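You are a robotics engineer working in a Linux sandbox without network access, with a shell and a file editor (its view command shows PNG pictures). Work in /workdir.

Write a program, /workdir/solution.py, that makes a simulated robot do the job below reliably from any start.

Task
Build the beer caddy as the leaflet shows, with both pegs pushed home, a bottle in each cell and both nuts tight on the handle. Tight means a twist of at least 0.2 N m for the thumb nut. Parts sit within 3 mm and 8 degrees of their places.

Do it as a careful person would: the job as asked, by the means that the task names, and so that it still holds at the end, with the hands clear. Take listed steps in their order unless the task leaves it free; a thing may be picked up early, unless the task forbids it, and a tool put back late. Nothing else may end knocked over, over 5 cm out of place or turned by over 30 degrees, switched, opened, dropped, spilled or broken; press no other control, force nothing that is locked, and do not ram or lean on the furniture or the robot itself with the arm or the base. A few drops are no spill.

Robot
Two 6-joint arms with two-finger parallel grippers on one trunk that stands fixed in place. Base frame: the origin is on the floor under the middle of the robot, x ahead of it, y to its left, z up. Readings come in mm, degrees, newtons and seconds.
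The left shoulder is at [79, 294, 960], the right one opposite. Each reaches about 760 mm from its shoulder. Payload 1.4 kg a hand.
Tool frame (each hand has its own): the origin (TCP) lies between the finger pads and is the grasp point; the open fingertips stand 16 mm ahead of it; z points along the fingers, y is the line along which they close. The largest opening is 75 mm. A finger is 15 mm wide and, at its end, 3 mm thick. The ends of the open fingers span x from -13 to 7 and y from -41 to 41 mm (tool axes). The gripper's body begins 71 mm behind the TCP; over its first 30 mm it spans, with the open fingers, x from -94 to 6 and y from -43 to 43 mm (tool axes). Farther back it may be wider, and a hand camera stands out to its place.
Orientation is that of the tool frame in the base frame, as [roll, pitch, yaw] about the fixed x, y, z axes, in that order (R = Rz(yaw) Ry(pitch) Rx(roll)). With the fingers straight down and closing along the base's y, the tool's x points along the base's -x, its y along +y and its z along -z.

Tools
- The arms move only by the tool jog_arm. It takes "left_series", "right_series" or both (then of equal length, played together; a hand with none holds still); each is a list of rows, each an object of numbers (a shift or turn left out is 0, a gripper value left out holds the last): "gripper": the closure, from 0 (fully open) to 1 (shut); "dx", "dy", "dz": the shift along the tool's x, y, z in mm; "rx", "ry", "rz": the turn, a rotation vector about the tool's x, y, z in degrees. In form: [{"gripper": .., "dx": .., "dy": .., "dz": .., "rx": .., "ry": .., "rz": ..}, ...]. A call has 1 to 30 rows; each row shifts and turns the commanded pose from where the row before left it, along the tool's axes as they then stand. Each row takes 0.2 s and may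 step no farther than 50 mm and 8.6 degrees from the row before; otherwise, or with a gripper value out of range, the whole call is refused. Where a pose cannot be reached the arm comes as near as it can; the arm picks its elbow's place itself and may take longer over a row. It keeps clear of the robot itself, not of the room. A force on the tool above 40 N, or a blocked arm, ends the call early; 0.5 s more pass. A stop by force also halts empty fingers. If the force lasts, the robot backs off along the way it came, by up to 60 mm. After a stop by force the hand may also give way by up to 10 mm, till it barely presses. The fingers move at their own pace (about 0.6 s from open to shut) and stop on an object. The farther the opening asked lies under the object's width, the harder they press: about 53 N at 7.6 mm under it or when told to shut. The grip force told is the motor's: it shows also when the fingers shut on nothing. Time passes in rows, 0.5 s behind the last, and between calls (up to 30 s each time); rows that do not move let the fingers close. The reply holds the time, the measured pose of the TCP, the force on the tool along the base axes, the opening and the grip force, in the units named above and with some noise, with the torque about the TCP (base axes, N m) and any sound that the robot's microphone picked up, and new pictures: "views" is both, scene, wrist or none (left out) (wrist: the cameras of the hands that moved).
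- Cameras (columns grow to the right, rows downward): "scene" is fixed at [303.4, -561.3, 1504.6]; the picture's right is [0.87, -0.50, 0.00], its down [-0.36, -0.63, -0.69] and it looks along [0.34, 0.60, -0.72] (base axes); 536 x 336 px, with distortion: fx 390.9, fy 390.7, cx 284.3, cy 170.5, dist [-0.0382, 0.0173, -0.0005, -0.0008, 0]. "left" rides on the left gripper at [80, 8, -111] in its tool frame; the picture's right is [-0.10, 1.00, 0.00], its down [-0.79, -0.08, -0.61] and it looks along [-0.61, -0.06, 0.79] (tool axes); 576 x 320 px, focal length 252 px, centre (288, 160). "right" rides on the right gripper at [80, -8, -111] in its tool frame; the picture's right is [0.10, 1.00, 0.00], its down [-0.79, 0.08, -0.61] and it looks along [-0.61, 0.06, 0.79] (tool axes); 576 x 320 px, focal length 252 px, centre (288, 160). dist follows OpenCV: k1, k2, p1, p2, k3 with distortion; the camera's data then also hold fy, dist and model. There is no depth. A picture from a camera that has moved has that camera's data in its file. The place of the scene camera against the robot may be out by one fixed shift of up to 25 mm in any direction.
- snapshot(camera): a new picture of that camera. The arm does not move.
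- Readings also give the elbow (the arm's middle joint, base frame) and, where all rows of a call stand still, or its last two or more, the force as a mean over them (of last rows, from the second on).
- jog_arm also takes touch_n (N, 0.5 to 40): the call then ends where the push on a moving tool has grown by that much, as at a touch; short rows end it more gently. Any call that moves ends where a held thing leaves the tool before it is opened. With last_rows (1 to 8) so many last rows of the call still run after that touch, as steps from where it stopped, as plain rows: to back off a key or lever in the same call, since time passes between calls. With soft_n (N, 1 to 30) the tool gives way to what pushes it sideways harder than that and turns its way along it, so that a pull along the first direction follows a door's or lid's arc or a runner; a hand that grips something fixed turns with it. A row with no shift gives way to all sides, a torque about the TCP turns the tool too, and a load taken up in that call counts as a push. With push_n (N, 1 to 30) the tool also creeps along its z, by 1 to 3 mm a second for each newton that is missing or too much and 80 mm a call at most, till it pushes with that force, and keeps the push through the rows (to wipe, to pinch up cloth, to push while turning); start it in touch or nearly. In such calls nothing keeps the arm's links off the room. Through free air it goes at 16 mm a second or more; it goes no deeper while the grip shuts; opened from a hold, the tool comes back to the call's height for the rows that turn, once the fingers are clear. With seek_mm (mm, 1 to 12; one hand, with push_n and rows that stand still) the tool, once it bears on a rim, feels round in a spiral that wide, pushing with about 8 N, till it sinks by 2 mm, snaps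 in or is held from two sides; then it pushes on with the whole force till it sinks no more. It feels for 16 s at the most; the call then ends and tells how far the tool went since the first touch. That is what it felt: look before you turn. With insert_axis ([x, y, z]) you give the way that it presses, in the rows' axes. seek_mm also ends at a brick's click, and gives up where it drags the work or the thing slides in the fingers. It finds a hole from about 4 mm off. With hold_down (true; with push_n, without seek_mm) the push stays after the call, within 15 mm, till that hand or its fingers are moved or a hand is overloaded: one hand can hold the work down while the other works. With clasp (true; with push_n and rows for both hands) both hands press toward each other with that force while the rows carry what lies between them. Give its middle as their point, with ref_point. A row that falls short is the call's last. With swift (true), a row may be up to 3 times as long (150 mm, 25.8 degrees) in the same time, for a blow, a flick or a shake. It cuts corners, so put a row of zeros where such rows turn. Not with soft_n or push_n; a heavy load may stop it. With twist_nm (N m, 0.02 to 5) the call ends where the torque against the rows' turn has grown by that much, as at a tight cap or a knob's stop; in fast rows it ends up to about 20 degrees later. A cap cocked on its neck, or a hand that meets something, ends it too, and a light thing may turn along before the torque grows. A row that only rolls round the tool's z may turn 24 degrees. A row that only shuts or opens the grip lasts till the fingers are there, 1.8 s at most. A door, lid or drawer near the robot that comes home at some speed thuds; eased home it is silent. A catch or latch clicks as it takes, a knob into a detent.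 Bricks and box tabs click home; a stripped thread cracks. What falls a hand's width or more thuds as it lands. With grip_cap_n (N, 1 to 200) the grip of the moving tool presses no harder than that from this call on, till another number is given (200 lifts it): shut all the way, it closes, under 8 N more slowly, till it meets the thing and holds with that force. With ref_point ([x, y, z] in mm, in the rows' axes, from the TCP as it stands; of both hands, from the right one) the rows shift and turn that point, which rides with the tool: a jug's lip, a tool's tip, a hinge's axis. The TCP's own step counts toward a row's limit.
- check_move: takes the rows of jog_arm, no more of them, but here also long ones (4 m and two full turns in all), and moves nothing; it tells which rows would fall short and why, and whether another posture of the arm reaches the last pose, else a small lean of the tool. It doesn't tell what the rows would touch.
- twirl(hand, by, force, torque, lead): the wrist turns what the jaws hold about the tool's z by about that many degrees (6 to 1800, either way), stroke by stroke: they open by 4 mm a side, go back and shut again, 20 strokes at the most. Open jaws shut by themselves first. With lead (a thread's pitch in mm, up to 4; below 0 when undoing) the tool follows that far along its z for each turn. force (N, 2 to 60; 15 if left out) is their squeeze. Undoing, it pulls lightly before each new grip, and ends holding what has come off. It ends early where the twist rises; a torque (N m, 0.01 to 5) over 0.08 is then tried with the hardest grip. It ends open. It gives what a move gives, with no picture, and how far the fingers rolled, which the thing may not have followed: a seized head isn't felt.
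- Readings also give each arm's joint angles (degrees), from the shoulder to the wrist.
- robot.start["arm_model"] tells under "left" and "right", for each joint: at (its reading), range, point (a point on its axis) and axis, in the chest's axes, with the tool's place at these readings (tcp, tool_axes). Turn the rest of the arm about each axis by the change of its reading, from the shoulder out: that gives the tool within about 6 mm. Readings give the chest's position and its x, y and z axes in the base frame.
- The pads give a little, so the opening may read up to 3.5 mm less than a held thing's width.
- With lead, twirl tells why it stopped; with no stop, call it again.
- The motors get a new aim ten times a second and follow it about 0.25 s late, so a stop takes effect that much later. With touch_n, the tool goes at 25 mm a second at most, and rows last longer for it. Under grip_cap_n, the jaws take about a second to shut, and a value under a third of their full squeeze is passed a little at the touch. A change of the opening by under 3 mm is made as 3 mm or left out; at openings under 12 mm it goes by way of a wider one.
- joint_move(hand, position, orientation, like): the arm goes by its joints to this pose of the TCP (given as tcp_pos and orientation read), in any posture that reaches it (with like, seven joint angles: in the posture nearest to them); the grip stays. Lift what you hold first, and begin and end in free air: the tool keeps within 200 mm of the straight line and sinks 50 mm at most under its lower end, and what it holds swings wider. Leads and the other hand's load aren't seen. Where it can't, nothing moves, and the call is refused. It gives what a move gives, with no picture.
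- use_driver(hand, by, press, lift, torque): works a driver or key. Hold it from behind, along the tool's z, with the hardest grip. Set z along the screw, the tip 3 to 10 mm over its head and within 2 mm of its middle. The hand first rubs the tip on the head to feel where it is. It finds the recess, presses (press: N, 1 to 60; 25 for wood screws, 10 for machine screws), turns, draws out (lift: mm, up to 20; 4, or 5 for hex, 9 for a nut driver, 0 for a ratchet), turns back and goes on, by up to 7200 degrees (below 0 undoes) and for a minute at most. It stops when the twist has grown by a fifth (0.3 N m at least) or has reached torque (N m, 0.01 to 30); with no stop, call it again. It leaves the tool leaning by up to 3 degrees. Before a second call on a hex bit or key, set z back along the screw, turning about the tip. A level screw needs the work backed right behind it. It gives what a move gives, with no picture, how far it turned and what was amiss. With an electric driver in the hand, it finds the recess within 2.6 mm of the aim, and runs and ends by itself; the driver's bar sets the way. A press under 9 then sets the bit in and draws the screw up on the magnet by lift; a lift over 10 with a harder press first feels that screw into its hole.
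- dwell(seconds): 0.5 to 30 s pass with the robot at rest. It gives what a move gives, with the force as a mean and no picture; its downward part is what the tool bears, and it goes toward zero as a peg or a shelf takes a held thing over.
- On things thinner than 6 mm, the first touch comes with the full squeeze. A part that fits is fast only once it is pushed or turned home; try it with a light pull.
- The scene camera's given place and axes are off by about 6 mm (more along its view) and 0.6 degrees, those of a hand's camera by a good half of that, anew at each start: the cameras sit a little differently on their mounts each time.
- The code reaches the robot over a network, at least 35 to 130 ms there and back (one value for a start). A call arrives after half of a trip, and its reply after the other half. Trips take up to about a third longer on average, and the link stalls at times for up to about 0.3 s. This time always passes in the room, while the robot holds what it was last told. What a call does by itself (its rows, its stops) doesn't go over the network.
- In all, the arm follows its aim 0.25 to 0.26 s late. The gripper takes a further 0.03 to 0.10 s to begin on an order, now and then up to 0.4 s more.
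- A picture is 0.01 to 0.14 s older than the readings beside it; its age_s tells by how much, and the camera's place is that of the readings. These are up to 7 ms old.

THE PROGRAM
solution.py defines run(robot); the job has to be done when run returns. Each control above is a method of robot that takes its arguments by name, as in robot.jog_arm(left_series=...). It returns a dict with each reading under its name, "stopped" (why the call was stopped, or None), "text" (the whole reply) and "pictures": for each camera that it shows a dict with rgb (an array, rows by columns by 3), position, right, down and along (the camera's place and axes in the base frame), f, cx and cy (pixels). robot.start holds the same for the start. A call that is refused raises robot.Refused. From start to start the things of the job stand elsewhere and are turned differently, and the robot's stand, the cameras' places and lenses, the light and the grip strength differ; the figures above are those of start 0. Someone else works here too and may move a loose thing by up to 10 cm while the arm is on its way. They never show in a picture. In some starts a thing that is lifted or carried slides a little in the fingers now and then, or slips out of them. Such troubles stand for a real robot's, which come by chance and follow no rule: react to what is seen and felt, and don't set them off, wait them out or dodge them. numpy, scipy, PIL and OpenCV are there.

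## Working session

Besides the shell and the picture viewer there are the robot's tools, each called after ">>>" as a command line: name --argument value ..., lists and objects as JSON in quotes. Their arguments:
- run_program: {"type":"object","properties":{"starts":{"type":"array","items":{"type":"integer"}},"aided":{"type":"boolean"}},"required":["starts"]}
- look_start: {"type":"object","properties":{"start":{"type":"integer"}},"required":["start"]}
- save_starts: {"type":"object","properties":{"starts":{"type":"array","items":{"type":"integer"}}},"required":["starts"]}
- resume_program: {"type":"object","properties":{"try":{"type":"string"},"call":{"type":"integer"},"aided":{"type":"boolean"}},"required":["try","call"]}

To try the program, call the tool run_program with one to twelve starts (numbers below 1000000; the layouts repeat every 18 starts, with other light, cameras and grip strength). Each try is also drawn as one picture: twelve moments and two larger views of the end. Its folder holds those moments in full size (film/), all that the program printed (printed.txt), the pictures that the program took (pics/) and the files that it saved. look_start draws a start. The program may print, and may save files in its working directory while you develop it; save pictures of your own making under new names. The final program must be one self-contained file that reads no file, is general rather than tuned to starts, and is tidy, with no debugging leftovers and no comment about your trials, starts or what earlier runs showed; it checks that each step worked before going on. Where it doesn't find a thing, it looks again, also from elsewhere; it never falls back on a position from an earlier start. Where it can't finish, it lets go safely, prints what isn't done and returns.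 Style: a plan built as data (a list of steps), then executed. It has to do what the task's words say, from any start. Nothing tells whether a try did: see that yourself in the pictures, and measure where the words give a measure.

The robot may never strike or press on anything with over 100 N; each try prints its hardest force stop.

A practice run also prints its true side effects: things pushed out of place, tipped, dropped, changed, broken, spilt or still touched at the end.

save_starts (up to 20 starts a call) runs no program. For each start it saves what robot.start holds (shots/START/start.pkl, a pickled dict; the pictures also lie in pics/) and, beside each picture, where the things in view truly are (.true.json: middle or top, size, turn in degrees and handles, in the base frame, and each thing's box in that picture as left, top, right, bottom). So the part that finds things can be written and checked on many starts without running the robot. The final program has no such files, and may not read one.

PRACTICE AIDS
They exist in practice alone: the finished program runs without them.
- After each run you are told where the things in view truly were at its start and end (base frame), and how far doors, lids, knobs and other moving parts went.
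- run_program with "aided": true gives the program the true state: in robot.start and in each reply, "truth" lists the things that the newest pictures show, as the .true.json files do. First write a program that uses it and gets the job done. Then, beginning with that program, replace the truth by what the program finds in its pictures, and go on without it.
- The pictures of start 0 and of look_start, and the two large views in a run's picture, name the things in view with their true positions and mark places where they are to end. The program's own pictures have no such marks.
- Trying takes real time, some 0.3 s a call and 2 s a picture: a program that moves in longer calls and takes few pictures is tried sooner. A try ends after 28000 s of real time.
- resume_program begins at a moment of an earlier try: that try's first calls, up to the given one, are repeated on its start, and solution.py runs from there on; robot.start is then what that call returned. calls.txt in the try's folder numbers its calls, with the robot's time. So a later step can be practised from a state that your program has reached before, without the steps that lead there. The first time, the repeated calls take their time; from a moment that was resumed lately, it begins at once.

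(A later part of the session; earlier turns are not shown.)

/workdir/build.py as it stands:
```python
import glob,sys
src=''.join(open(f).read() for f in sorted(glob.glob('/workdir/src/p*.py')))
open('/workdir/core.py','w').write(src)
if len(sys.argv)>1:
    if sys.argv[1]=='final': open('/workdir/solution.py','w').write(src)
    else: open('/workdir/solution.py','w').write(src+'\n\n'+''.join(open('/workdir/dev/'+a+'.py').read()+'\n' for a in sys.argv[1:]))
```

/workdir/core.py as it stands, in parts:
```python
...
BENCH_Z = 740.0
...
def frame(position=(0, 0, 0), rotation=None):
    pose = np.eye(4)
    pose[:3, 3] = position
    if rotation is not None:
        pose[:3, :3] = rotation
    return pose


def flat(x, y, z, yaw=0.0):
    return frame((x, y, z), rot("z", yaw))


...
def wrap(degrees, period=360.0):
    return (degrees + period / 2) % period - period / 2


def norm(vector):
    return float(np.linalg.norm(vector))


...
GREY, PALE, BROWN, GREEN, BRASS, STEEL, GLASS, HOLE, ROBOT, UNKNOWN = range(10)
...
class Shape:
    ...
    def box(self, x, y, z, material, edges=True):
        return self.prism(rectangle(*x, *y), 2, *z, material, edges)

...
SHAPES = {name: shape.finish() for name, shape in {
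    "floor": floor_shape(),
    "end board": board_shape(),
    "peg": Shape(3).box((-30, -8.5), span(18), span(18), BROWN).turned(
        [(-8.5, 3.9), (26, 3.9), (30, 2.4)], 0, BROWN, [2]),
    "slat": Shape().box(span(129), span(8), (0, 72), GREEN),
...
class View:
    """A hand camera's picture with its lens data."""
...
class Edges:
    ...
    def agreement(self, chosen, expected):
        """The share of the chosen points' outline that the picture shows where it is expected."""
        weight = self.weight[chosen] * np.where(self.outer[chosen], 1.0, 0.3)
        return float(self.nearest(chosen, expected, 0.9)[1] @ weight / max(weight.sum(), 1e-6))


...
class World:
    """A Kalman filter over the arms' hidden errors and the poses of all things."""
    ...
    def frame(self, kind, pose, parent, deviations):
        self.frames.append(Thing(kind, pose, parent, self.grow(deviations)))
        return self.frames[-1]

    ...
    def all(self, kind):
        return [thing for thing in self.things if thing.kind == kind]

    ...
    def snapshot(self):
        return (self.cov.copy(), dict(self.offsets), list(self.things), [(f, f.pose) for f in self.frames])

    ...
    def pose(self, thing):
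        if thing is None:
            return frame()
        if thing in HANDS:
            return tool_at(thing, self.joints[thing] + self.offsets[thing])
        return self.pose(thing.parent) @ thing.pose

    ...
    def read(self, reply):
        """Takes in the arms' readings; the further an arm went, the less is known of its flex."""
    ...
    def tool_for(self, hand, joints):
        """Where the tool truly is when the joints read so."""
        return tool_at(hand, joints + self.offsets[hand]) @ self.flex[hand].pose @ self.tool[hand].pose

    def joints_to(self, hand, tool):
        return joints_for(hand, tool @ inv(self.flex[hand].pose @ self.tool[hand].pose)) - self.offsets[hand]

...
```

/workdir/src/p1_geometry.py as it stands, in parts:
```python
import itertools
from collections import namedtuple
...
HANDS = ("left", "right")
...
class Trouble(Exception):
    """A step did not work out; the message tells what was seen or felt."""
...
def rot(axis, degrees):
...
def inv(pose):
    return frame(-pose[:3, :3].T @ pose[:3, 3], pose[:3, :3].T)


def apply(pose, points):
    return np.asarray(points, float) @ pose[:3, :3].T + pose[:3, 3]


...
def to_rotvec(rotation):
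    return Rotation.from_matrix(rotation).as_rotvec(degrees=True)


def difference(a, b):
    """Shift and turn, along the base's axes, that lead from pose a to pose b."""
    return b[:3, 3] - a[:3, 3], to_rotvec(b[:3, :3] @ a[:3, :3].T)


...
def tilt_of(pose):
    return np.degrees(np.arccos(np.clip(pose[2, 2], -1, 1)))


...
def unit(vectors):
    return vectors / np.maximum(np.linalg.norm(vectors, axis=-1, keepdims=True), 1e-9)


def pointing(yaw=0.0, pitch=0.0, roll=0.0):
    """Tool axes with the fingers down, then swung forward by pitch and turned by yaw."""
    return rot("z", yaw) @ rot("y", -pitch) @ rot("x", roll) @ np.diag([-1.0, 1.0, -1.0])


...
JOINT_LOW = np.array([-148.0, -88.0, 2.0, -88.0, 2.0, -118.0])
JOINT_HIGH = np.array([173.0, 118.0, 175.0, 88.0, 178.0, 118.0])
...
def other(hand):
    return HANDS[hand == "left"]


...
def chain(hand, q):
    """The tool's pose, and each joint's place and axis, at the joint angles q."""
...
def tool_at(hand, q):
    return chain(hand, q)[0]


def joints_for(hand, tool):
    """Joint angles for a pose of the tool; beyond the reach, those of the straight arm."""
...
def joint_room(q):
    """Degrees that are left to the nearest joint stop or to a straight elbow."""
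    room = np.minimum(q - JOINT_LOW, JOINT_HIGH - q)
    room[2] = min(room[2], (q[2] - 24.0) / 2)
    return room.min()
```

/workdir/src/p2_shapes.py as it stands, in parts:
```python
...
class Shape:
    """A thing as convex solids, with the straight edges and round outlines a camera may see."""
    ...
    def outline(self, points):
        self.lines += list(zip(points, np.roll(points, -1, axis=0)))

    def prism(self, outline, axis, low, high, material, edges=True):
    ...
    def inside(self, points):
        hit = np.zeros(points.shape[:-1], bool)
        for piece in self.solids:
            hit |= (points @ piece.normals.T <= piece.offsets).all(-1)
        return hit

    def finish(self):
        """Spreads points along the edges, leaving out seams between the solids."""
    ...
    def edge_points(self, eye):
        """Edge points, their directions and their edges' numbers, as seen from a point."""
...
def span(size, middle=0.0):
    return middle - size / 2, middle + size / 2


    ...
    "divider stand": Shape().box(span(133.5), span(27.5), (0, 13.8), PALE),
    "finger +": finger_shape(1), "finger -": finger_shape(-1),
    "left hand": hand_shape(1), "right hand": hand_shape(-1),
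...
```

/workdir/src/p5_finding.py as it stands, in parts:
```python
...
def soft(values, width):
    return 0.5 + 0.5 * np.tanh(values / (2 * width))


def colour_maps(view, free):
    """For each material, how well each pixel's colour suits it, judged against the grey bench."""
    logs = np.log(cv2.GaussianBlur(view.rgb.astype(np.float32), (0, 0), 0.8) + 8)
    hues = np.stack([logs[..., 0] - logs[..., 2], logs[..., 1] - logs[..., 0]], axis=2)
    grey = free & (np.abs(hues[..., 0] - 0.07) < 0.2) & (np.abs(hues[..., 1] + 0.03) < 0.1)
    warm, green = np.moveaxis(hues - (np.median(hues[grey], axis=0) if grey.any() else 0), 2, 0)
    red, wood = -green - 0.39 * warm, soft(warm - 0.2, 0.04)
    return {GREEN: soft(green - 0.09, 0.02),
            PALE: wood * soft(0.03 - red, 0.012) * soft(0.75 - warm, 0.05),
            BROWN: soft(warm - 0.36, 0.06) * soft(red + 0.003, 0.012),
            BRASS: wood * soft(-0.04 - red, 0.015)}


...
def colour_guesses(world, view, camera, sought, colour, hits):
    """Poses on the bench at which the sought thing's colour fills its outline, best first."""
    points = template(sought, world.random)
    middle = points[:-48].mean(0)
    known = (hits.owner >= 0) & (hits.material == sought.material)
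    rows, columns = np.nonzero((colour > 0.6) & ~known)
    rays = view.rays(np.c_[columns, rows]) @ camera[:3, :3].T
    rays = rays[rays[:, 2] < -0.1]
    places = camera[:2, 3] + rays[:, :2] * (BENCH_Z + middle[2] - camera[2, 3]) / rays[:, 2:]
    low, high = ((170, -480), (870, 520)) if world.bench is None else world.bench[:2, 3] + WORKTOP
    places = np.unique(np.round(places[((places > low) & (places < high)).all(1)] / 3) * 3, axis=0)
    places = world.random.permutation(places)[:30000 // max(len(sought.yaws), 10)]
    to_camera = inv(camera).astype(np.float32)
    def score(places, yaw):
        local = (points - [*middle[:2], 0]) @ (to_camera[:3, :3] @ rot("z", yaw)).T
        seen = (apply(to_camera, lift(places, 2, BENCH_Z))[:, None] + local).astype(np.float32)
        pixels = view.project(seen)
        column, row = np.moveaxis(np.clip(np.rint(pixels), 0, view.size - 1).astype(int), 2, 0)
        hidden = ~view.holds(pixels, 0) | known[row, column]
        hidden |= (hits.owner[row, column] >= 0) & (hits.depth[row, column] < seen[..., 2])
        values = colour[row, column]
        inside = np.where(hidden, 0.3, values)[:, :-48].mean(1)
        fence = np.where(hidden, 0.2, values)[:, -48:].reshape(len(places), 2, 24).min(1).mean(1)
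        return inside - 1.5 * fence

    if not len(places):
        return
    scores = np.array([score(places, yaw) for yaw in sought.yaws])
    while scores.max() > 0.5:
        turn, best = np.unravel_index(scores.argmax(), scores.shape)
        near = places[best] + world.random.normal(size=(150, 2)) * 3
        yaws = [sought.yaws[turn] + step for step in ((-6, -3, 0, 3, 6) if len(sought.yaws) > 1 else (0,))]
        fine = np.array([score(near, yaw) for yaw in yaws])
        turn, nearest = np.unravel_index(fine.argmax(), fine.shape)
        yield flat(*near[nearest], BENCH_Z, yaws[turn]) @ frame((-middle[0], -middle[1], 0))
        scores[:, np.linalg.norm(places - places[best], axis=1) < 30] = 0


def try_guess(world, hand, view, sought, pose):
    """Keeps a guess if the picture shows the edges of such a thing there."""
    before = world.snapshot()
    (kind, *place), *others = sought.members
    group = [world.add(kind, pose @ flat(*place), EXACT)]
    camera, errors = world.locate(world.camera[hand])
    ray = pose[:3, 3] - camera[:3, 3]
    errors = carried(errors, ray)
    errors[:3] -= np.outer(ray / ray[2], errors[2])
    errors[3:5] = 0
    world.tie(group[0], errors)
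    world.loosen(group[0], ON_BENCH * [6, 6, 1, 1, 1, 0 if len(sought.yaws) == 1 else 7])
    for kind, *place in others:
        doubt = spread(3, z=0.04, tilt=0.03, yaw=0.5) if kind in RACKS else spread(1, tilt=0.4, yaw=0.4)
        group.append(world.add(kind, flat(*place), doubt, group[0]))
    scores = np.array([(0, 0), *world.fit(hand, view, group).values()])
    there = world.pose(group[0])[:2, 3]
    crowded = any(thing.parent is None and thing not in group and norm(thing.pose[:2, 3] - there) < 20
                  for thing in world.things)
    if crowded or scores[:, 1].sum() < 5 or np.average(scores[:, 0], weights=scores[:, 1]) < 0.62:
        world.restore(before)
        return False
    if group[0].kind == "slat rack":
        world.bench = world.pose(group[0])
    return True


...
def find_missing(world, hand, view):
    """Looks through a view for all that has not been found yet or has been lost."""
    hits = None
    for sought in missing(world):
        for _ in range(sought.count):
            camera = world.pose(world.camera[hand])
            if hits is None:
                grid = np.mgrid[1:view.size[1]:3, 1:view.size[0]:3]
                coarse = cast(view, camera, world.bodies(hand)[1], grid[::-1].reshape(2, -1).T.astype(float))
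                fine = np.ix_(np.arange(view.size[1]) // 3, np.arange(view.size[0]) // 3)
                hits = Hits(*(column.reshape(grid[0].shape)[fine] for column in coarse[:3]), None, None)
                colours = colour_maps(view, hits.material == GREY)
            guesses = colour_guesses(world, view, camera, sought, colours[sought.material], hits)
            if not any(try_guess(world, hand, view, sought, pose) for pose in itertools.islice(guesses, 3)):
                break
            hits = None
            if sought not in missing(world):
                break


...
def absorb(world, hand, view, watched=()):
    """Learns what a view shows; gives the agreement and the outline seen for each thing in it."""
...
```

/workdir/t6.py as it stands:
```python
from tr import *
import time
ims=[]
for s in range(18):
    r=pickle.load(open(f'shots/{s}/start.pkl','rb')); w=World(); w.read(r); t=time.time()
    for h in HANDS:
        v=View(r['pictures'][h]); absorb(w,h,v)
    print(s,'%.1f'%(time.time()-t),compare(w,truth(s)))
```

View /workdir/v/a.png

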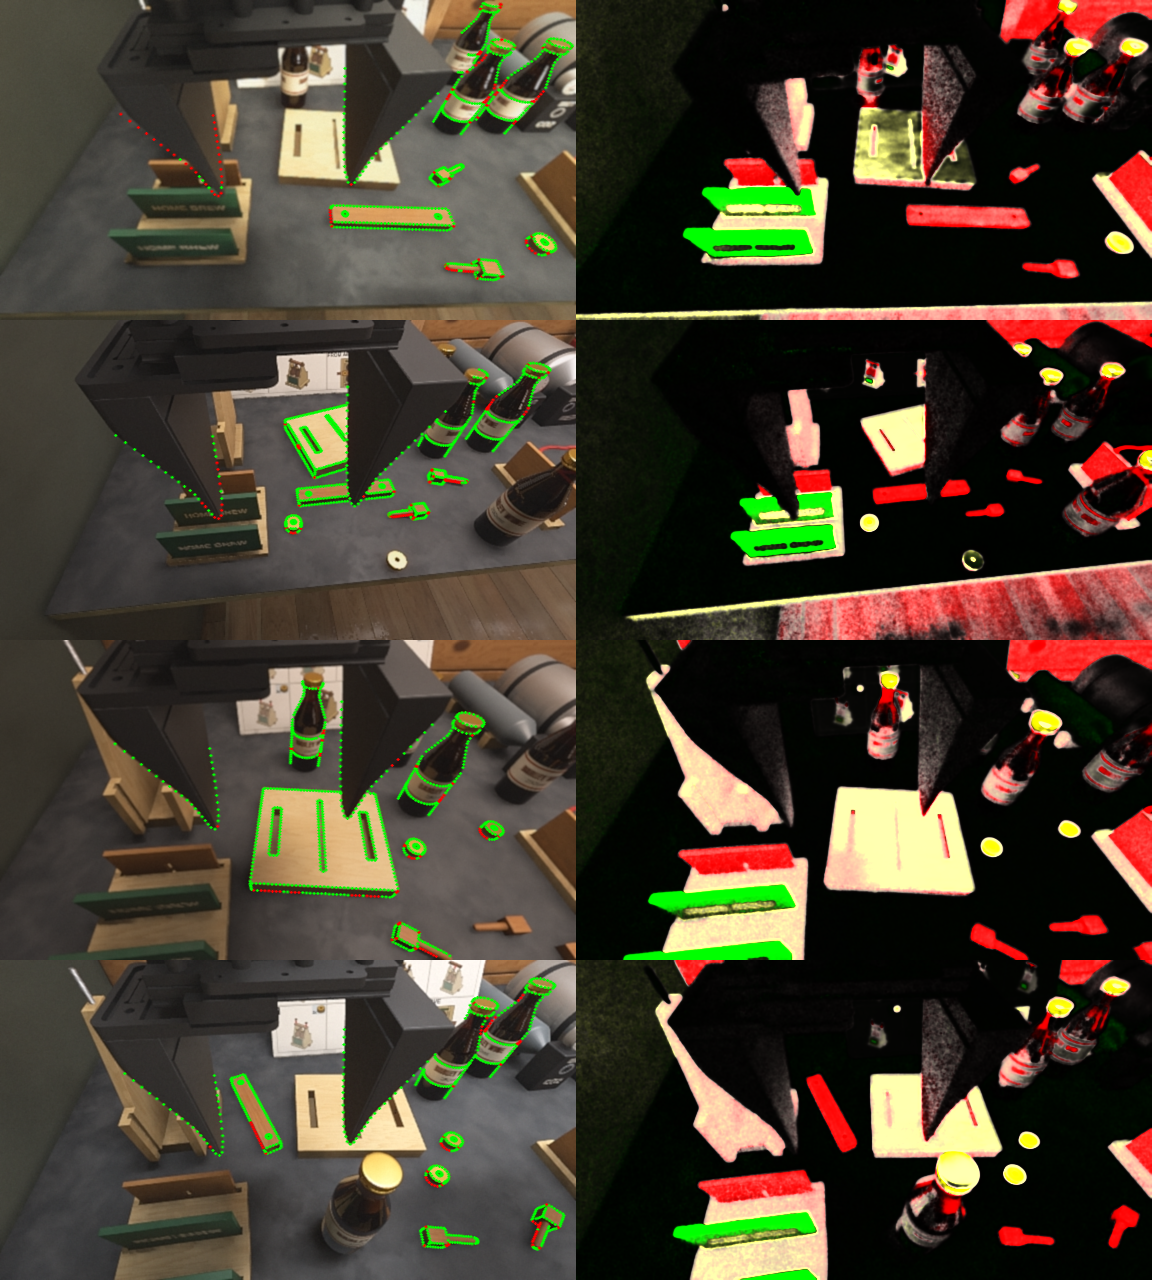

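```bash
cd /workdir && python3 - <<'EOF'
s=open('/workdir/src/p5_finding.py').read()
s=s.replace('''    return {GREEN: soft(green - 0.09, 0.02),
            PALE: wood * soft(0.03 - red, 0.012) * soft(0.75 - warm, 0.05),
''','''    glare = soft(logs[..., :2].min(2) - 5.42, 0.03) * soft(warm - 0.02, 0.02)
    greens = cv2.morphologyEx(soft(green - 0.09, 0.02), cv2.MORPH_CLOSE, np.ones((7, 7)))
    return {GREEN: greens,
            PALE: np.maximum(glare, wood * soft(0.03 - red, 0.012) * soft(0.75 - warm, 0.05)),
''').replace("BRASS: wood * soft(-0.04 - red, 0.015)}","BRASS: np.maximum(glare, wood * soft(-0.04 - red, 0.015))}")
s=s.replace("    middle = points[:-48].mean(0)\n","    inside = points[:-48]\n    middle = inside[np.linalg.norm(inside - inside.mean(0), axis=1).argmin()]\n")
s=s.replace('''        inside = np.where(hidden, 0.3, values)[:, :-48].mean(1)''','''        filled = np.where(hidden, 0.3, values)[:, :-48].mean(1)''').replace("return inside - 1.5 * fence","return filled - 1.5 * fence")
s=s.replace('''        turn, nearest = np.unravel_index(fine.argmax(), fine.shape)
        yield flat(*near[nearest], BENCH_Z, yaws[turn]) @ frame((-middle[0], -middle[1], 0))
        scores[:, np.linalg.norm(places - places[best], axis=1) < 30] = 0
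''','''        step, nearest = np.unravel_index(fine.argmax(), fine.shape)
        yield flat(*near[nearest], BENCH_Z, yaws[step]) @ frame((-middle[0], -middle[1], 0)), fine.max()
        alike = np.abs(wrap(np.array(sought.yaws) - sought.yaws[turn], 180)) < 40
        scores[np.ix_(alike, np.linalg.norm(places - places[best], axis=1) < 30)] = 0
''').replace("while scores.max() > 0.5:","while scores.max() > 0.4:")
s=s.replace("def try_guess(world, hand, view, sought, pose):","def try_guess(world, hand, view, sought, pose, colour_score):")
s=s.replace("np.average(scores[:, 0], weights=scores[:, 1]) < 0.62:","np.average(scores[:, 0], weights=scores[:, 1]) < 0.76 - 0.25 * colour_score:")
s=s.replace("try_guess(world, hand, view, sought, pose) for pose in itertools.islice(guesses, 3))","try_guess(world, hand, view, sought, *guess) for guess in itertools.islice(guesses, 4))")
s=s.replace("Poses on the bench at which the sought thing's colour fills its outline, best first.","Poses on the bench at which the sought thing's colour fills its outline, with scores, best first.")
open('/workdir/src/p5_finding.py','w').write(s)
EOF
python3 build.py; OMP_NUM_THREADS=1 python3 t6.py
```

```text
0 2.8 ['worst 1.3', 'MISSING bottle']
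1 2.1 ['worst 1.4', 'MISSING divider stand bottle']
2 2.1 ['worst 6.2', 'MISSING divider stand bottle nut']
3 2.1 ['worst 1.2', 'MISSING bottle']
4 2.0 ['worst 1.5', 'MISSING bottle bottle']
5 2.2 ['worst 1.5', 'MISSING bottle nut']
6 2.5 ['worst 1.2', 'MISSING bottle bottle bottle']
7 2.2 ['worst 2.9', 'MISSING ']
8 2.0 ['worst 1.1', 'MISSING bottle']
9 2.1 ['worst 4.6', 'MISSING divider stand bottle']
10 2.6 ['worst 1.6', 'MISSING bottle nut']
11 3.1 ['worst 1.4', 'MISSING bottle']
12 2.4 ['worst 1.4', 'MISSING divider stand bottle']
13 2.6 ['FALSE divider stand [326.  72. 740.] d=379', 'FALSE notched divider [326.  72. 744.] d=379', 'worst 1.9', 'MISSING divider stand bottle']
14 2.4 ['worst 1.4', 'MISSING bottle bottle bottle nut']
15 3.0 ['worst 2.1', 'MISSING bottle']
16 2.1 ['worst 1.4', 'MISSING ']
17 2.3 ['worst 8.6', 'MISSING bottle']
```

```bash
cd /workdir && python3 - <<'EOF'
s=open('/workdir/src/p5_finding.py').read()
s=s.replace('''    if crowded or scores[:, 1].sum() < 5 or np.average(scores[:, 0], weights=scores[:, 1]) < 0.76 - 0.25 * colour_score:
''','''    agreement, outline = scores.T
    if (crowded or outline.sum() < 5 or (agreement[outline > 25] < 0.4).any()
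            or np.average(agreement, weights=outline) < 0.76 - 0.25 * colour_score):
''')
open('/workdir/src/p5_finding.py','w').write(s)
EOF
cat > src/p6_planning.py <<'EOF'


# ---------------------------------------------------------------- room to move, ways and viewpoints

LEVERS = np.array([8.0, 8.0, 7.0, 4.5, 3.2, 2.2])  # mm that the hand goes for a degree of each joint
TRUNK = Shape().box((-300, 110), span(440), (0, 1100), ROBOT).finish()
BENCH = Shape().box((-112, 600), (-1500, 225), (-60, 0), GREY).finish()
# The wall, the leaflet and the brewing gear that border the work, from the slat rack's middle.
BORDER = (Shape().box((-600, 600), (225, 300), (-700, 900), GREY).box((520, 600), (-1500, 225), (0, 900), GREY)
          .prism([(345, 0), (440, 300), (520, 300), (520, 0)], 1, -500, 90, GREY)
          .box((178, 520), (-1500, -594), (0, 135), GREY).box((215, 520), (-1500, -680), (0, 300), GREY)
          .box((-80, 178), (-1500, -612), (0, 18), GREY).finish())


@functools.cache
def skin(shape, spacing=13.0):
    """Points all over a shape's surface."""
    points = [shape.corners]
    for piece in shape.solids:
        for a, b, c in piece.corners[ConvexHull(piece.corners).simplices]:
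            n = int(2 * max(norm(a - b), norm(b - c), norm(c - a)) / spacing) + 1
            i, j = np.triu_indices(n + 1)
            points.append(a + np.outer(i, b - a) / n + np.outer(j - i, c - a) / n)
    points = np.vstack(points)
    first = np.unique(np.floor(points / spacing), axis=0, return_index=True)[1]
    return np.unique(np.vstack([shape.corners, points[first]]).round(1), axis=0)


def gripper_bodies(hand, opening):
    return [(SHAPES["finger +"], frame((0, opening / 2, 0))), (SHAPES["finger -"], frame((0, -opening / 2, 0))),
            (SHAPES[hand + " hand"], frame()), (SHAPES[hand + " camera"], frame())]


class Solids:
    """Bodies packed for quick questions about distances and lines of sight."""

    def __init__(self, bodies):
        pieces = [(piece, pose) for shape, pose in bodies for piece in shape.solids if piece.material != HOLE]
        normals = [piece.normals @ pose[:3, :3].T for piece, pose in pieces]
        offsets = [piece.offsets + turned @ pose[:3, 3] for (piece, pose), turned in zip(pieces, normals)]
        corners = [apply(pose, piece.corners) for piece, pose in pieces]
        self.low, self.high = np.array([c.min(0) for c in corners]), np.array([c.max(0) for c in corners])
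        self.counts = np.array([len(turned) for turned in normals])
        self.planes = np.c_[np.vstack(normals), -np.concatenate(offsets)].astype(np.float32)

    def near(self, points, within_mm):
        chosen = ((self.low < points.max(0) + within_mm) & (self.high > points.min(0) - within_mm)).all(1)
        return self.planes[np.repeat(chosen, self.counts)], np.cumsum(self.counts[chosen]) - self.counts[chosen]

    def distances(self, points, most=60.0):
        planes, starts = self.near(points, most)
        if not len(starts):
            return np.full(len(points), most)
        heights = planes[:, :3] @ points.T.astype(np.float32) + planes[:, 3:]
        return np.minimum(np.maximum.reduceat(heights, starts).min(0), most)

    def in_sight(self, eye, points):
        planes, starts = self.near(np.vstack([points, eye]), 0)
        if not len(starts):
            return np.ones(len(points), bool)
        rate = planes[:, :3] @ (points - eye - 2 * unit(points - eye)).T.astype(np.float32)
        cross = -(planes[:, :3] @ eye + planes[:, 3])[:, None] / np.where(np.abs(rate) < 1e-6, 1e-6, rate)
        entry = np.maximum.reduceat(np.where(rate < 0, cross, 0), starts)
        leave = np.minimum.reduceat(np.where(rate >= 0, cross, 1), starts)
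        return ~(np.maximum(entry, 0) < np.minimum(leave, 1)).any(0)


class Room:
    """The space that one arm has, with what it carries, among all that it must not touch."""

    def __init__(self, world, hand, opening=None, ignore=(), load=None, extra=(), bench=True, alone=False):
        self.world, self.hand = world, hand
        held = world.held(hand)
        self.load = load or (held and (held.shape, held.pose))
        things, bodies = world.bodies(hand)
        own = [held, *world.fingers[hand], *ignore, *(world.fingers[other(hand)] if alone else ())]
        self.bodies = [body for thing, body in zip(things, bodies) if thing not in own]
        if not alone:
            self.bodies += [body for body in bodies[len(things):] if body[0] is not SHAPES[hand + " hand"]]
        self.bodies += list(extra)
        fixed = [(TRUNK, frame())]
        if world.bench is not None:
            fixed += [(BORDER, world.bench)] + [(BENCH, world.bench)] * bench
        self.solids = Solids(self.bodies + fixed)
        self.gripper = gripper_bodies(hand, world.opening[hand] if opening is None else opening)
        self.points = np.vstack([apply(pose, skin(shape)) for shape, pose in self.gripper + [self.load] * bool(self.load)])
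        self.to_tool = world.flex[hand].pose @ world.tool[hand].pose

    def clearance(self, joints):
        tool, places, _ = chain(self.hand, joints + self.world.offsets[self.hand])
        links = np.vstack([np.linspace(places[2], places[3], 7), places[4], (places[3] + places[4]) / 2])
        return float(min(self.solids.distances(apply(tool @ self.to_tool, self.points)).min(),
                         self.solids.distances(links, 100.0).min() - 42))

    def way(self, start, goal, margin=22.0):
        """Joint angles that lead from start to goal by straight stretches, clear of everything."""
        ends = [(end, self.clearance(end) - 1.5) for end in (start, goal)]
        tilt = lambda joints: tilt_of(self.world.tool_for(self.hand, joints) @ self.load[1]) if self.load else 0
        most_tilt = max(tilt(start), tilt(goal)) + 25

        def spare(joints):
            need = min(margin, *(room + 0.2 * norm((joints - end) * LEVERS) for end, room in ends))
            return self.clearance(joints) - need if tilt(joints) < most_tilt else -1

        def reach(a, b):
            """How far along the stretch from a to b the arm is free."""
            length, share = max(norm((b - a) * LEVERS), 1e-6), 0.0
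            while share < 1:
                step = spare(a + share * (b - a))
                if step < 0:
                    return max(share - 12 / length, 0.0)
                share += (0.7 * step + 5) / length
            return 1.0

        if reach(start, goal) == 1:
            return [start, goal]
        trees, random = ([[start]], [[goal]]), self.world.random
        for turn in range(900):
            aim = start + random.uniform() * (goal - start) + random.normal(size=6) * (60 + turn / 3) / LEVERS
            aim = np.clip(aim, JOINT_LOW + [3, 3, 24, 3, 8, 3], JOINT_HIGH - [3, 3, 3, 3, 8, 3])
            branches = []
            for tree in trees[::1 if turn % 2 else -1]:
                branch = min(tree, key=lambda way: norm((way[-1] - aim) * LEVERS))
                share = reach(branch[-1], aim)
                aim = branch[-1] + share * (aim - branch[-1])
                branches.append(branch + [aim])
                if share > 0:
                    tree.append(branches[-1])
            if share == 1:
                first, second = branches[::1 if turn % 2 else -1]
                return shortened(first + second[-2::-1], reach, random)
        raise Trouble(f"the {self.hand} arm has no free way")


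def shortened(way, reach, random):
    for _ in range(25):
        if len(way) == 2:
            break
        i, j = sorted(random.choice(len(way) - 1, 2, replace=False))
        a, b = (way[k] + random.uniform() * (way[k + 1] - way[k]) for k in (i, j))
        if reach(a, b) == 1:
            way = way[:i + 1] + [a, b] + way[j + 1:]
        corners = [way[0]]
        for here, after in zip(way[1:], way[2:]):
            corners += [here] * bool(reach(corners[-1], after) < 1)
        way = corners + way[-1:]
    return way


def telling(camera, solids, screen, shape, pose, point):
    """The information that a picture would give on a body's shift and turn at a point."""
    places, tangents, labels = shape.edge_points(apply(inv(pose), camera[:3, 3]))
    places, tangents = apply(pose, places), tangents @ pose[:3, :3].T
    local = apply(inv(camera), places)
    shown = (np.abs(local[:, :2]) < local[:, 2:] * [1.05, 0.57]).all(1) & (local[:, 2] > 50)
    shown[shown] = screen.in_sight(np.zeros(3), local[shown])
    shown[shown] = solids.in_sight(camera[:3, 3], places[shown])
    pull = np.cross(unit(places - camera[:3, 3]), tangents)[shown] * 252 / local[shown, 2:]
    effect = np.c_[pull, np.radians(np.cross(places[shown] - point, pull))]
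    weight = shape.spacing / 10 / (0.12 + 0.015 * np.bincount(labels[shown], minlength=1)[labels[shown]])
    return (effect.T * weight) @ effect + np.eye(6) * 1e-3


def viewpoint(world, hand, things, point, doubt, weights, opening=75.0):
    """Joint angles from which a hand's camera best shows how the things stand to each other.

    doubt is what is known so far of their shift and turn at the point; weights tell what matters."""
    room, random, mount = Room(world, hand, opening), world.random, world.camera[hand].pose
    screen = Solids([(shape, inv(mount) @ pose) for shape, pose in room.gripper[:3] + [room.load] * bool(room.load)])
    known = np.linalg.inv(doubt + np.eye(6) * 1e-4)
    found, best = [], None

    def judge(sight):
        azimuth, elevation, distance, across, down, roll = sight
        turn = rot("z", azimuth) @ rot("y", 90 + elevation) @ rot("z", 90 + roll) @ rot("y", across) @ rot("x", down)
        ray = (rot("z", azimuth) @ rot("y", elevation))[:, 0]
        camera = frame(point - distance * ray, turn)
        joints = world.joints_to(hand, camera @ inv(mount))
        if joint_room(joints) < 4 or distance < 110 or room.clearance(joints) < 24:
            return
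        noise = sum(np.linalg.inv(telling(camera, room.solids, screen, thing.shape, world.pose(thing), point))
                    for thing in things)
        noise[:3, :3] += (np.eye(3) + 30 * np.outer(ray, ray)) * (0.0005 * distance) ** 2
        left = np.sqrt(np.diag(np.linalg.inv(known + np.linalg.inv(noise))) @ np.square(weights))
        found.append((np.log(left) + norm((joints - world.joints[hand]) * LEVERS) / 5000, tuple(sight), joints))

    for _ in range(5000):
        if len(found) < 70:
            judge(random.uniform([-180, 5, 130, -38, -20, -40], [180, 80, 420, 38, 26, 40]))
    for _ in range(120 * bool(found)):
        best = sorted(found, key=lambda entry: entry[0])[random.integers(min(4, len(found)))]
        judge(best[1] + random.normal(size=6) * [8, 6, 20, 8, 6, 10])
    return [joints for *_, joints in sorted(found, key=lambda entry: entry[0])]
EOF
cat > src/p7_motion.py <<'EOF'


# ---------------------------------------------------------------- moving the arms

FRICTION = np.array([0.27, 0.85, 0.45, 0.55, 0.5, 0.55])  # degrees by which each joint trails its aim


class Arms:
    """Turns joint angles into rows for the robot, and keeps the world up with the readings."""

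    def __init__(self, robot):
        self.robot, self.world, self.reply = robot, World(), robot.start
        self.world.read(robot.start)
        self.aim = dict(self.world.joints)
        self.sag = {hand: np.zeros(6) for hand in HANDS}

    def send(self, hand, aims, opening=None, **options):
        """One row for each set of joint angles; gives the reason if the robot stopped early."""
        for first in range(0, len(aims), 30):
            rows = []
            for joints in aims[first:first + 30]:
                step = inv(tool_at(hand, self.aim[hand])) @ tool_at(hand, joints)
                rows.append(dict(zip(("dx", "dy", "dz", "rx", "ry", "rz"),
                                     map(float, (*step[:3, 3], *to_rotvec(step[:3, :3]))))))
                self.aim[hand] = joints
            if opening is not None:
                rows[0]["gripper"] = float(np.clip(1 - opening / 75, 0, 1))
            self.reply = self.robot.jog_arm(**{hand + "_series": rows}, **options)
            self.world.read(self.reply)
            if self.reply["stopped"]:
                self.aim[hand] = self.world.joints[hand]
                return self.reply["stopped"]
        return None

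    def paced(self, hand, way, speed):
        """Aims along a way through joint angles, easing in and out of each stretch."""
        aims = []
        for start, end in zip(way, way[1:]):
            poses = [tool_at(hand, joints) for joints in np.linspace(start, end, 9)]
            steps = [difference(a, b) for a, b in zip(poses, poses[1:])]
            rows = 8 * max(max(norm(shift) / 47, norm(turn) / 8) for shift, turn in steps) / speed
            count = int(1.5 * rows) + 1
            shares = np.arange(1, count + 1) / count
            aims += list(start + np.outer(shares ** 2 * (3 - 2 * shares), end - start))
        return aims

    def travel(self, hand, joints, opening=None, **room):
        """Goes to these joint angles by a free way."""
        widest = max(self.world.opening[hand], opening or 0)
        way = Room(self.world, hand, widest, **room).way(self.world.joints[hand], joints)
        way = [self.aim[hand]] + [corner + self.sag[hand] for corner in way[1:]]
        stop = self.send(hand, self.paced(hand, way, 0.6 if self.world.held(hand) else 1.0) + way[-1:], opening)
        if stop:
            raise Trouble(f"the {hand} arm was stopped on its way: {stop}")

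    def look(self, hand, watched=()):
        self.reply = self.robot.snapshot(camera=hand)
        return absorb(self.world, hand, View(self.reply["pictures"][hand]), watched)
EOF
sed -i 's/^import itertools/import functools\nimport itertools/' src/p1_geometry.py
cat > dev/fine.py <<'EOF'
import pickle,time
np.set_printoptions(precision=2,suppress=True,linewidth=200)
def run(robot):
    A=Arms(robot); w=A.world; h='left'; rnd=np.random.default_rng(0); log=[]
    t=time.time(); r=robot.snapshot(camera='left'); print(list(r),r['text'][:300],time.time()-t)
    def rec(tag,q): log.append((tag,q,A.aim[h].copy(),w.joints[h].copy()))
    def dith(q,k,n,rep,k1=0.3):
        out=[]
        for i,a in enumerate(np.linspace(k,k1,n)): out+=[q+(-1)**i*a*FRICTION]*rep
        return out+[q]
    t=time.time()
    for name,T0 in(('near',frame([330,130,1000],pointing(-20,20))),('far',frame([480,0,1000],pointing(-35,45)))):
        q0=joints_for(h,T0); A.travel(h,q0)
        for trial in range(5):
          for mode in('pulse','d2','d1','d1b','dw'):
            q=q0+rnd.uniform(-3,3,6); s=np.sign(q-w.joints[h])
            A.send(h,A.paced(h,[A.aim[h],q+A.sag[h]+s*FRICTION],0.2)+[q+A.sag[h]+s*FRICTION]*2+[q+A.sag[h]]); rec((name,mode,0),q)
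            for it in range(1,4):
                e=q-w.joints[h]; c=q+A.sag[h]
                if mode=='pulse':
                    p=c+np.sign(e)*(np.abs(e)>0.08)*FRICTION*(0.9+0.1*it); A.send(h,[(c+p)/2,p,p,p,c])
                elif mode=='d2': A.send(h,dith(c,1.6,12,2))
                elif mode=='d1': A.send(h,dith(c,2.5,24,1,0.6))
                elif mode=='d1b': A.send(h,dith(c,1.7,24,1,1.0))
                else: A.send(h,[c]*25)
                rec((name,mode,it),q)
                if mode=='d2': A.sag[h]=A.sag[h]+0.6*(q-w.joints[h])
    print('real',time.time()-t,'sim',A.reply['time'],len(log))
    pickle.dump(log,open('log.pkl','wb'))
    for name in('near','far'):
      for mode in('pulse','d2','d1','d1b','dw'):
        for it in range(4):
            L=[l for l in log if l[0]==(name,mode,it)]
            print(name,mode,it,np.sqrt(np.mean([(l[1]-l[3])**2 for l in L],0)),np.sqrt(np.mean([difference(tool_at(h,l[1]),tool_at(h,l[3]))[0]**2 for l in L],0)))
    print(A.sag)
EOF
python3 build.py fine
```

```text
(no output)
```

>>> run_program --starts '[1]'

```text
start 1: the program crashed; ended at 34 s after 12 calls; force stops 0; side effects: none; picture: runs/008_start1/film.png
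truly, at the start (base frame, mm): caddy floor middle [647.0, 84.0, 752.0], turned -75.0 degrees; end board middle [645.0, 372.0, 862.0], turned -90.0 degrees; locking peg middle [511.0, -90.0, 749.0], turned -111.0 degrees; side slat middle [410.0, 320.0, 780.0], turned -90.0 degrees; end board middle [645.0, 308.0, 862.0], turned 90.0 degrees; locking peg middle [449.0, 14.0, 749.0], turned -89.0 degrees; side slat middle [462.0, 320.0, 780.0], turned -90.0 degrees; notched divider middle [465.0, -205.0, 780.0], turned 0.0 degrees; forked divider middle [514.0, 320.0, 776.0], turned -90.0 degrees; handle bar middle [501.0, 106.0, 748.0], turned -89.0 degrees; stubby bottle middle [689.0, -102.0, 824.0], turned -46.0 degrees; stubby bottle middle [594.0, -101.0, 824.0], turned 37.0 degrees; stubby bottle middle [405.0, -110.0, 824.0], turned 89.0 degrees; stubby bottle middle [600.0, -209.0, 824.0], turned -105.0 degrees; thumb nut middle [447.0, 204.0, 747.0], turned -86.0 degrees; thumb nut middle [371.0, 63.0, 747.0], turned -31.0 degrees
truly, at the end (base frame, mm): caddy floor middle [647.0, 84.0, 752.0], turned -75.0 degrees; end board middle [645.0, 372.0, 862.0], turned -90.0 degrees; locking peg middle [511.0, -90.0, 749.0], turned -111.0 degrees; side slat middle [410.0, 320.0, 780.0], turned -90.0 degrees; end board middle [645.0, 308.0, 862.0], turned 90.0 degrees; locking peg middle [449.0, 14.0, 749.0], turned -89.0 degrees; side slat middle [462.0, 320.0, 780.0], turned -90.0 degrees; notched divider middle [465.0, -205.0, 780.0], turned 0.0 degrees; forked divider middle [514.0, 320.0, 776.0], turned -90.0 degrees; handle bar middle [501.0, 106.0, 748.0], turned -89.0 degrees; stubby bottle middle [689.0, -102.0, 824.0], turned -46.0 degrees; stubby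 bottle middle [594.0, -101.0, 824.0], turned 37.0 degrees; stubby bottle middle [405.0, -110.0, 824.0], turned 89.0 degrees; stubby bottle middle [600.0, -209.0, 824.0], turned -105.0 degrees; thumb nut middle [447.0, 204.0, 747.0], turned -86.0 degrees; thumb nut middle [371.0, 63.0, 747.0], turned -31.0 degrees
['stopped', 'text', 'taken', 'pictures'] taken 0.5081539154052734
Traceback (most recent call last):
  File "solution.py", line 1254, in run
    elif mode=='d1': A.send(h,dith(c,2.5,24,1,0.6))
                     ~~~~~~^^^^^^^^^^^^^^^^^^^^^^^^
  File "solution.py", line 1199, in send
    self.reply = self.robot.jog_arm(**{hand + "_series": rows}, **options)
                 ~~~~~~~~~~~~~~~~~~^^^^^^^^^^^^^^^^^^^^^^^^^^^^^^^^^^^^^^^
Refused: row 2 steps farther than a row can; nothing moved
```

```bash
cd /workdir && sed -i 's/(-1)\*\*i\*a\*FRICTION/(-1)**i*a*FRICTION*[1,1,-1,-1,-1,1]/' dev/fine.py && python3 build.py fine
```

```text
(no output)
```

>>> run_program --starts '[1]'

```text
start 1: the program ran to its end; ended at 865 s after 203 calls; force stops 0; side effects: none; picture: runs/009_start1/film.png
truly, at the start (base frame, mm): caddy floor middle [647.0, 84.0, 752.0], turned -75.0 degrees; end board middle [645.0, 372.0, 862.0], turned -90.0 degrees; locking peg middle [511.0, -90.0, 749.0], turned -111.0 degrees; side slat middle [410.0, 320.0, 780.0], turned -90.0 degrees; end board middle [645.0, 308.0, 862.0], turned 90.0 degrees; locking peg middle [449.0, 14.0, 749.0], turned -89.0 degrees; side slat middle [462.0, 320.0, 780.0], turned -90.0 degrees; notched divider middle [465.0, -205.0, 780.0], turned 0.0 degrees; forked divider middle [514.0, 320.0, 776.0], turned -90.0 degrees; handle bar middle [501.0, 106.0, 748.0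], turned -89.0 degrees; stubby bottle middle [689.0, -102.0, 824.0], turned -46.0 degrees; stubby bottle middle [594.0, -101.0, 824.0], turned 37.0 degrees; stubby bottle middle [405.0, -110.0, 824.0], turned 89.0 degrees; stubby bottle middle [600.0, -209.0, 824.0], turned -105.0 degrees; thumb nut middle [447.0, 204.0, 747.0], turned -86.0 degrees; thumb nut middle [371.0, 63.0, 747.0], turned -31.0 degrees
truly, at the end (base frame, mm): caddy floor middle [647.0, 84.0, 752.0], turned -75.0 degrees; end board middle [645.0, 372.0, 862.0], turned -90.0 degrees; locking peg middle [511.0, -90.0, 749.0], turned -111.0 degrees; side slat middle [410.0, 320.0, 780.0], turned -90.0 degrees; end board middle [645.0, 308.0, 862.0], turned 90.0 degrees; locking peg middle [449.0, 14.0, 749.0], turned -89.0 degrees; side slat middle [462.0, 320.0, 780.0], turned -90.0 degrees; notched divider middle [465.0, -205.0, 780.0], turned 0.0 degrees; forked divider middle [514.0, 320.0, 776.0], turned -90.0 degrees; handle bar middle [501.0, 106.0, 748.0], turned -89.0 degrees; stubby bottle middle [689.0, -102.0, 824.0], turned -46.0 degrees; stubby bottle middle [594.0, -101.0, 824.0], turned 37.0 degrees; stubby bottle middle [405.0, -110.0, 824.0], turned 89.0 degrees; stubby bottle middle [600.0, -209.0, 824.0], turned -105.0 degrees; thumb nut middle [447.0, 204.0, 747.0], turned -86.0 degrees; thumb nut middle [371.0, 63.0, 747.0], turned -31.0 degrees
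24090957642 sim 864.9 200
near pulse 0 [0.21 0.34 0.31 0.21 0.31 0.19] [1.45 0.99 1.56]
near pulse 1 [0.17 0.17 0.26 0.07 0.12 0.14] [1.22 0.39 1.72]
near pulse 2 [0.09 0.24 0.21 0.05 0.09 0.21] [0.94 0.46 1.27]
near pulse 3 [0.13 0.13 0.2  0.03 0.08 0.13] [0.87 0.46 1.29]
near d2 0 [0.2  0.32 0.26 0.33 0.21 0.22] [1.11 0.71 1.22]
near d2 1 [0.21 0.17 0.23 0.32 0.16 0.25] [0.91 1.05 0.77]
near d2 2 [0.08 0.2  0.21 0.15 0.1  0.17] [0.84 0.43 0.55]
near d2 3 [0.08 0.11 0.12 0.16 0.07 0.14] [0.52 0.62 0.58]
near d1 0 [0.1  0.25 0.16 0.31 0.15 0.11] [1.01 0.8  0.86]
near d1 1 [0.1  0.18 0.21 0.15 0.11 0.13] [0.52 0.29 0.27]
near d1 2 [0.1  0.19 0.2  0.2  0.13 0.23] [0.47 0.68 0.46]
near d1 3 [0.12 0.22 0.26 0.19 0.1  0.21] [0.61 0.52 0.76]
near d1b 0 [0.13 0.3  0.28 0.26 0.21 0.11] [0.65 0.85 1.45]
near d1b 1 [0.09 0.22 0.25 0.18 0.13 0.26] [0.3  0.79 0.35]
near d1b 2 [0.17 0.31 0.32 0.25 0.08 0.35] [0.87 0.85 0.41]
near d1b 3 [0.17 0.2  0.28 0.2  0.21 0.4 ] [1.36 0.65 0.58]
near dw 0 [0.19 0.19 0.35 0.19 0.29 0.16] [1.04 0.62 1.91]
near dw 1 [0.17 0.2  0.33 0.18 0.25 0.15] [0.98 0.54 1.84]
near dw 2 [0.17 0.22 0.34 0.19 0.26 0.16] [0.99 0.54 1.76]
near dw 3 [0.16 0.21 0.33 0.18 0.25 0.16] [0.95 0.5  1.72]
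far pulse 0 [0.2  0.28 0.33 0.28 0.35 0.26] [1.41 0.81 2.7 ]
far pulse 1 [0.09 0.24 0.29 0.19 0.11 0.07] [1.25 0.64 2.12]
far pulse 2 [0.1  0.13 0.24 0.13 0.11 0.09] [0.73 0.8  2.01]
far pulse 3 [0.14 0.15 0.28 0.2  0.09 0.16] [1.11 0.7  1.37]
far d2 0 [0.13 0.28 0.34 0.28 0.31 0.24] [1.07 1.14 2.18]
far d2 1 [0.13 0.16 0.28 0.27 0.08 0.17] [1.67 0.62 1.67]
far d2 2 [0.07 0.12 0.31 0.39 0.11 0.18] [0.81 0.43 0.95]
far d2 3 [0.09 0.13 0.21 0.05 0.13 0.17] [0.91 0.61 1.21]
far d1 0 [0.11 0.19 0.24 0.19 0.24 0.08] [1.5  1.01 1.23]
far d1 1 [0.06 0.09 0.07 0.07 0.13 0.15] [0.49 0.55 0.97]
far d1 2 [0.07 0.12 0.08 0.2  0.09 0.15] [0.9  0.63 0.75]
far d1 3 [0.05 0.13 0.11 0.2  0.1  0.13] [0.9  0.25 0.49]
far d1b 0 [0.11 0.18 0.26 0.22 0.3  0.12] [0.66 1.13 1.35]
far d1b 1 [0.06 0.16 0.23 0.29 0.1  0.11] [0.77 0.85 1.13]
far d1b 2 [0.07 0.12 0.08 0.21 0.1  0.09] [0.85 0.47 1.09]
far d1b 3 [0.14 0.15 0.18 0.26 0.22 0.1 ] [1.   0.76 1.2 ]
far dw 0 [0.1  0.2  0.11 0.25 0.24 0.15] [0.84 0.84 1.98]
far dw 1 [0.08 0.21 0.09 0.25 0.24 0.11] [0.85 0.93 2.01]
far dw 2 [0.08 0.21 0.1  0.3  0.23 0.13] [0.92 0.96 2.09]
far dw 3 [0.08 0.21 0.09 0.28 0.23 0.13] [0.92 0.99 2.13]
{'left': array([ 0.13,  0.04, -0.61,  0.04,  0.23,  0.31]), 'right': array([0., 0., 0., 0., 0., 0.])}
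```

```bash
cd /workdir; cat runs/009*/printed.txt
```

```text
['stopped', 'text', 'taken', 'pictures'] taken 0.4714643955230713
real 513.3824090957642 sim 864.9 200
near pulse 0 [0.21 0.34 0.31 0.21 0.31 0.19] [1.45 0.99 1.56]
near pulse 1 [0.17 0.17 0.26 0.07 0.12 0.14] [1.22 0.39 1.72]
near pulse 2 [0.09 0.24 0.21 0.05 0.09 0.21] [0.94 0.46 1.27]
near pulse 3 [0.13 0.13 0.2  0.03 0.08 0.13] [0.87 0.46 1.29]
near d2 0 [0.2  0.32 0.26 0.33 0.21 0.22] [1.11 0.71 1.22]
near d2 1 [0.21 0.17 0.23 0.32 0.16 0.25] [0.91 1.05 0.77]
near d2 2 [0.08 0.2  0.21 0.15 0.1  0.17] [0.84 0.43 0.55]
near d2 3 [0.08 0.11 0.12 0.16 0.07 0.14] [0.52 0.62 0.58]
near d1 0 [0.1  0.25 0.16 0.31 0.15 0.11] [1.01 0.8  0.86]
near d1 1 [0.1  0.18 0.21 0.15 0.11 0.13] [0.52 0.29 0.27]
near d1 2 [0.1  0.19 0.2  0.2  0.13 0.23] [0.47 0.68 0.46]
near d1 3 [0.12 0.22 0.26 0.19 0.1  0.21] [0.61 0.52 0.76]
near d1b 0 [0.13 0.3  0.28 0.26 0.21 0.11] [0.65 0.85 1.45]
near d1b 1 [0.09 0.22 0.25 0.18 0.13 0.26] [0.3  0.79 0.35]
near d1b 2 [0.17 0.31 0.32 0.25 0.08 0.35] [0.87 0.85 0.41]
near d1b 3 [0.17 0.2  0.28 0.2  0.21 0.4 ] [1.36 0.65 0.58]
near dw 0 [0.19 0.19 0.35 0.19 0.29 0.16] [1.04 0.62 1.91]
near dw 1 [0.17 0.2  0.33 0.18 0.25 0.15] [0.98 0.54 1.84]
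near dw 2 [0.17 0.22 0.34 0.19 0.26 0.16] [0.99 0.54 1.76]
near dw 3 [0.16 0.21 0.33 0.18 0.25 0.16] [0.95 0.5  1.72]
far pulse 0 [0.2  0.28 0.33 0.28 0.35 0.26] [1.41 0.81 2.7 ]
far pulse 1 [0.09 0.24 0.29 0.19 0.11 0.07] [1.25 0.64 2.12]
far pulse 2 [0.1  0.13 0.24 0.13 0.11 0.09] [0.73 0.8  2.01]
far pulse 3 [0.14 0.15 0.28 0.2  0.09 0.16] [1.11 0.7  1.37]
far d2 0 [0.13 0.28 0.34 0.28 0.31 0.24] [1.07 1.14 2.18]
far d2 1 [0.13 0.16 0.28 0.27 0.08 0.17] [1.67 0.62 1.67]
far d2 2 [0.07 0.12 0.31 0.39 0.11 0.18] [0.81 0.43 0.95]
far d2 3 [0.09 0.13 0.21 0.05 0.13 0.17] [0.91 0.61 1.21]
far d1 0 [0.11 0.19 0.24 0.19 0.24 0.08] [1.5  1.01 1.23]
far d1 1 [0.06 0.09 0.07 0.07 0.13 0.15] [0.49 0.55 0.97]
far d1 2 [0.07 0.12 0.08 0.2  0.09 0.15] [0.9  0.63 0.75]
far d1 3 [0.05 0.13 0.11 0.2  0.1  0.13] [0.9  0.25 0.49]
far d1b 0 [0.11 0.18 0.26 0.22 0.3  0.12] [0.66 1.13 1.35]
far d1b 1 [0.06 0.16 0.23 0.29 0.1  0.11] [0.77 0.85 1.13]
far d1b 2 [0.07 0.12 0.08 0.21 0.1  0.09] [0.85 0.47 1.09]
far d1b 3 [0.14 0.15 0.18 0.26 0.22 0.1 ] [1.   0.76 1.2 ]
far dw 0 [0.1  0.2  0.11 0.25 0.24 0.15] [0.84 0.84 1.98]
far dw 1 [0.08 0.21 0.09 0.25 0.24 0.11] [0.85 0.93 2.01]
far dw 2 [0.08 0.21 0.1  0.3  0.23 0.13] [0.92 0.96 2.09]
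far dw 3 [0.08 0.21 0.09 0.28 0.23 0.13] [0.92 0.99 2.13]
{'left': array([ 0.13,  0.04, -0.61,  0.04,  0.23,  0.31]), 'right': array([0., 0., 0., 0., 0., 0.])}
```

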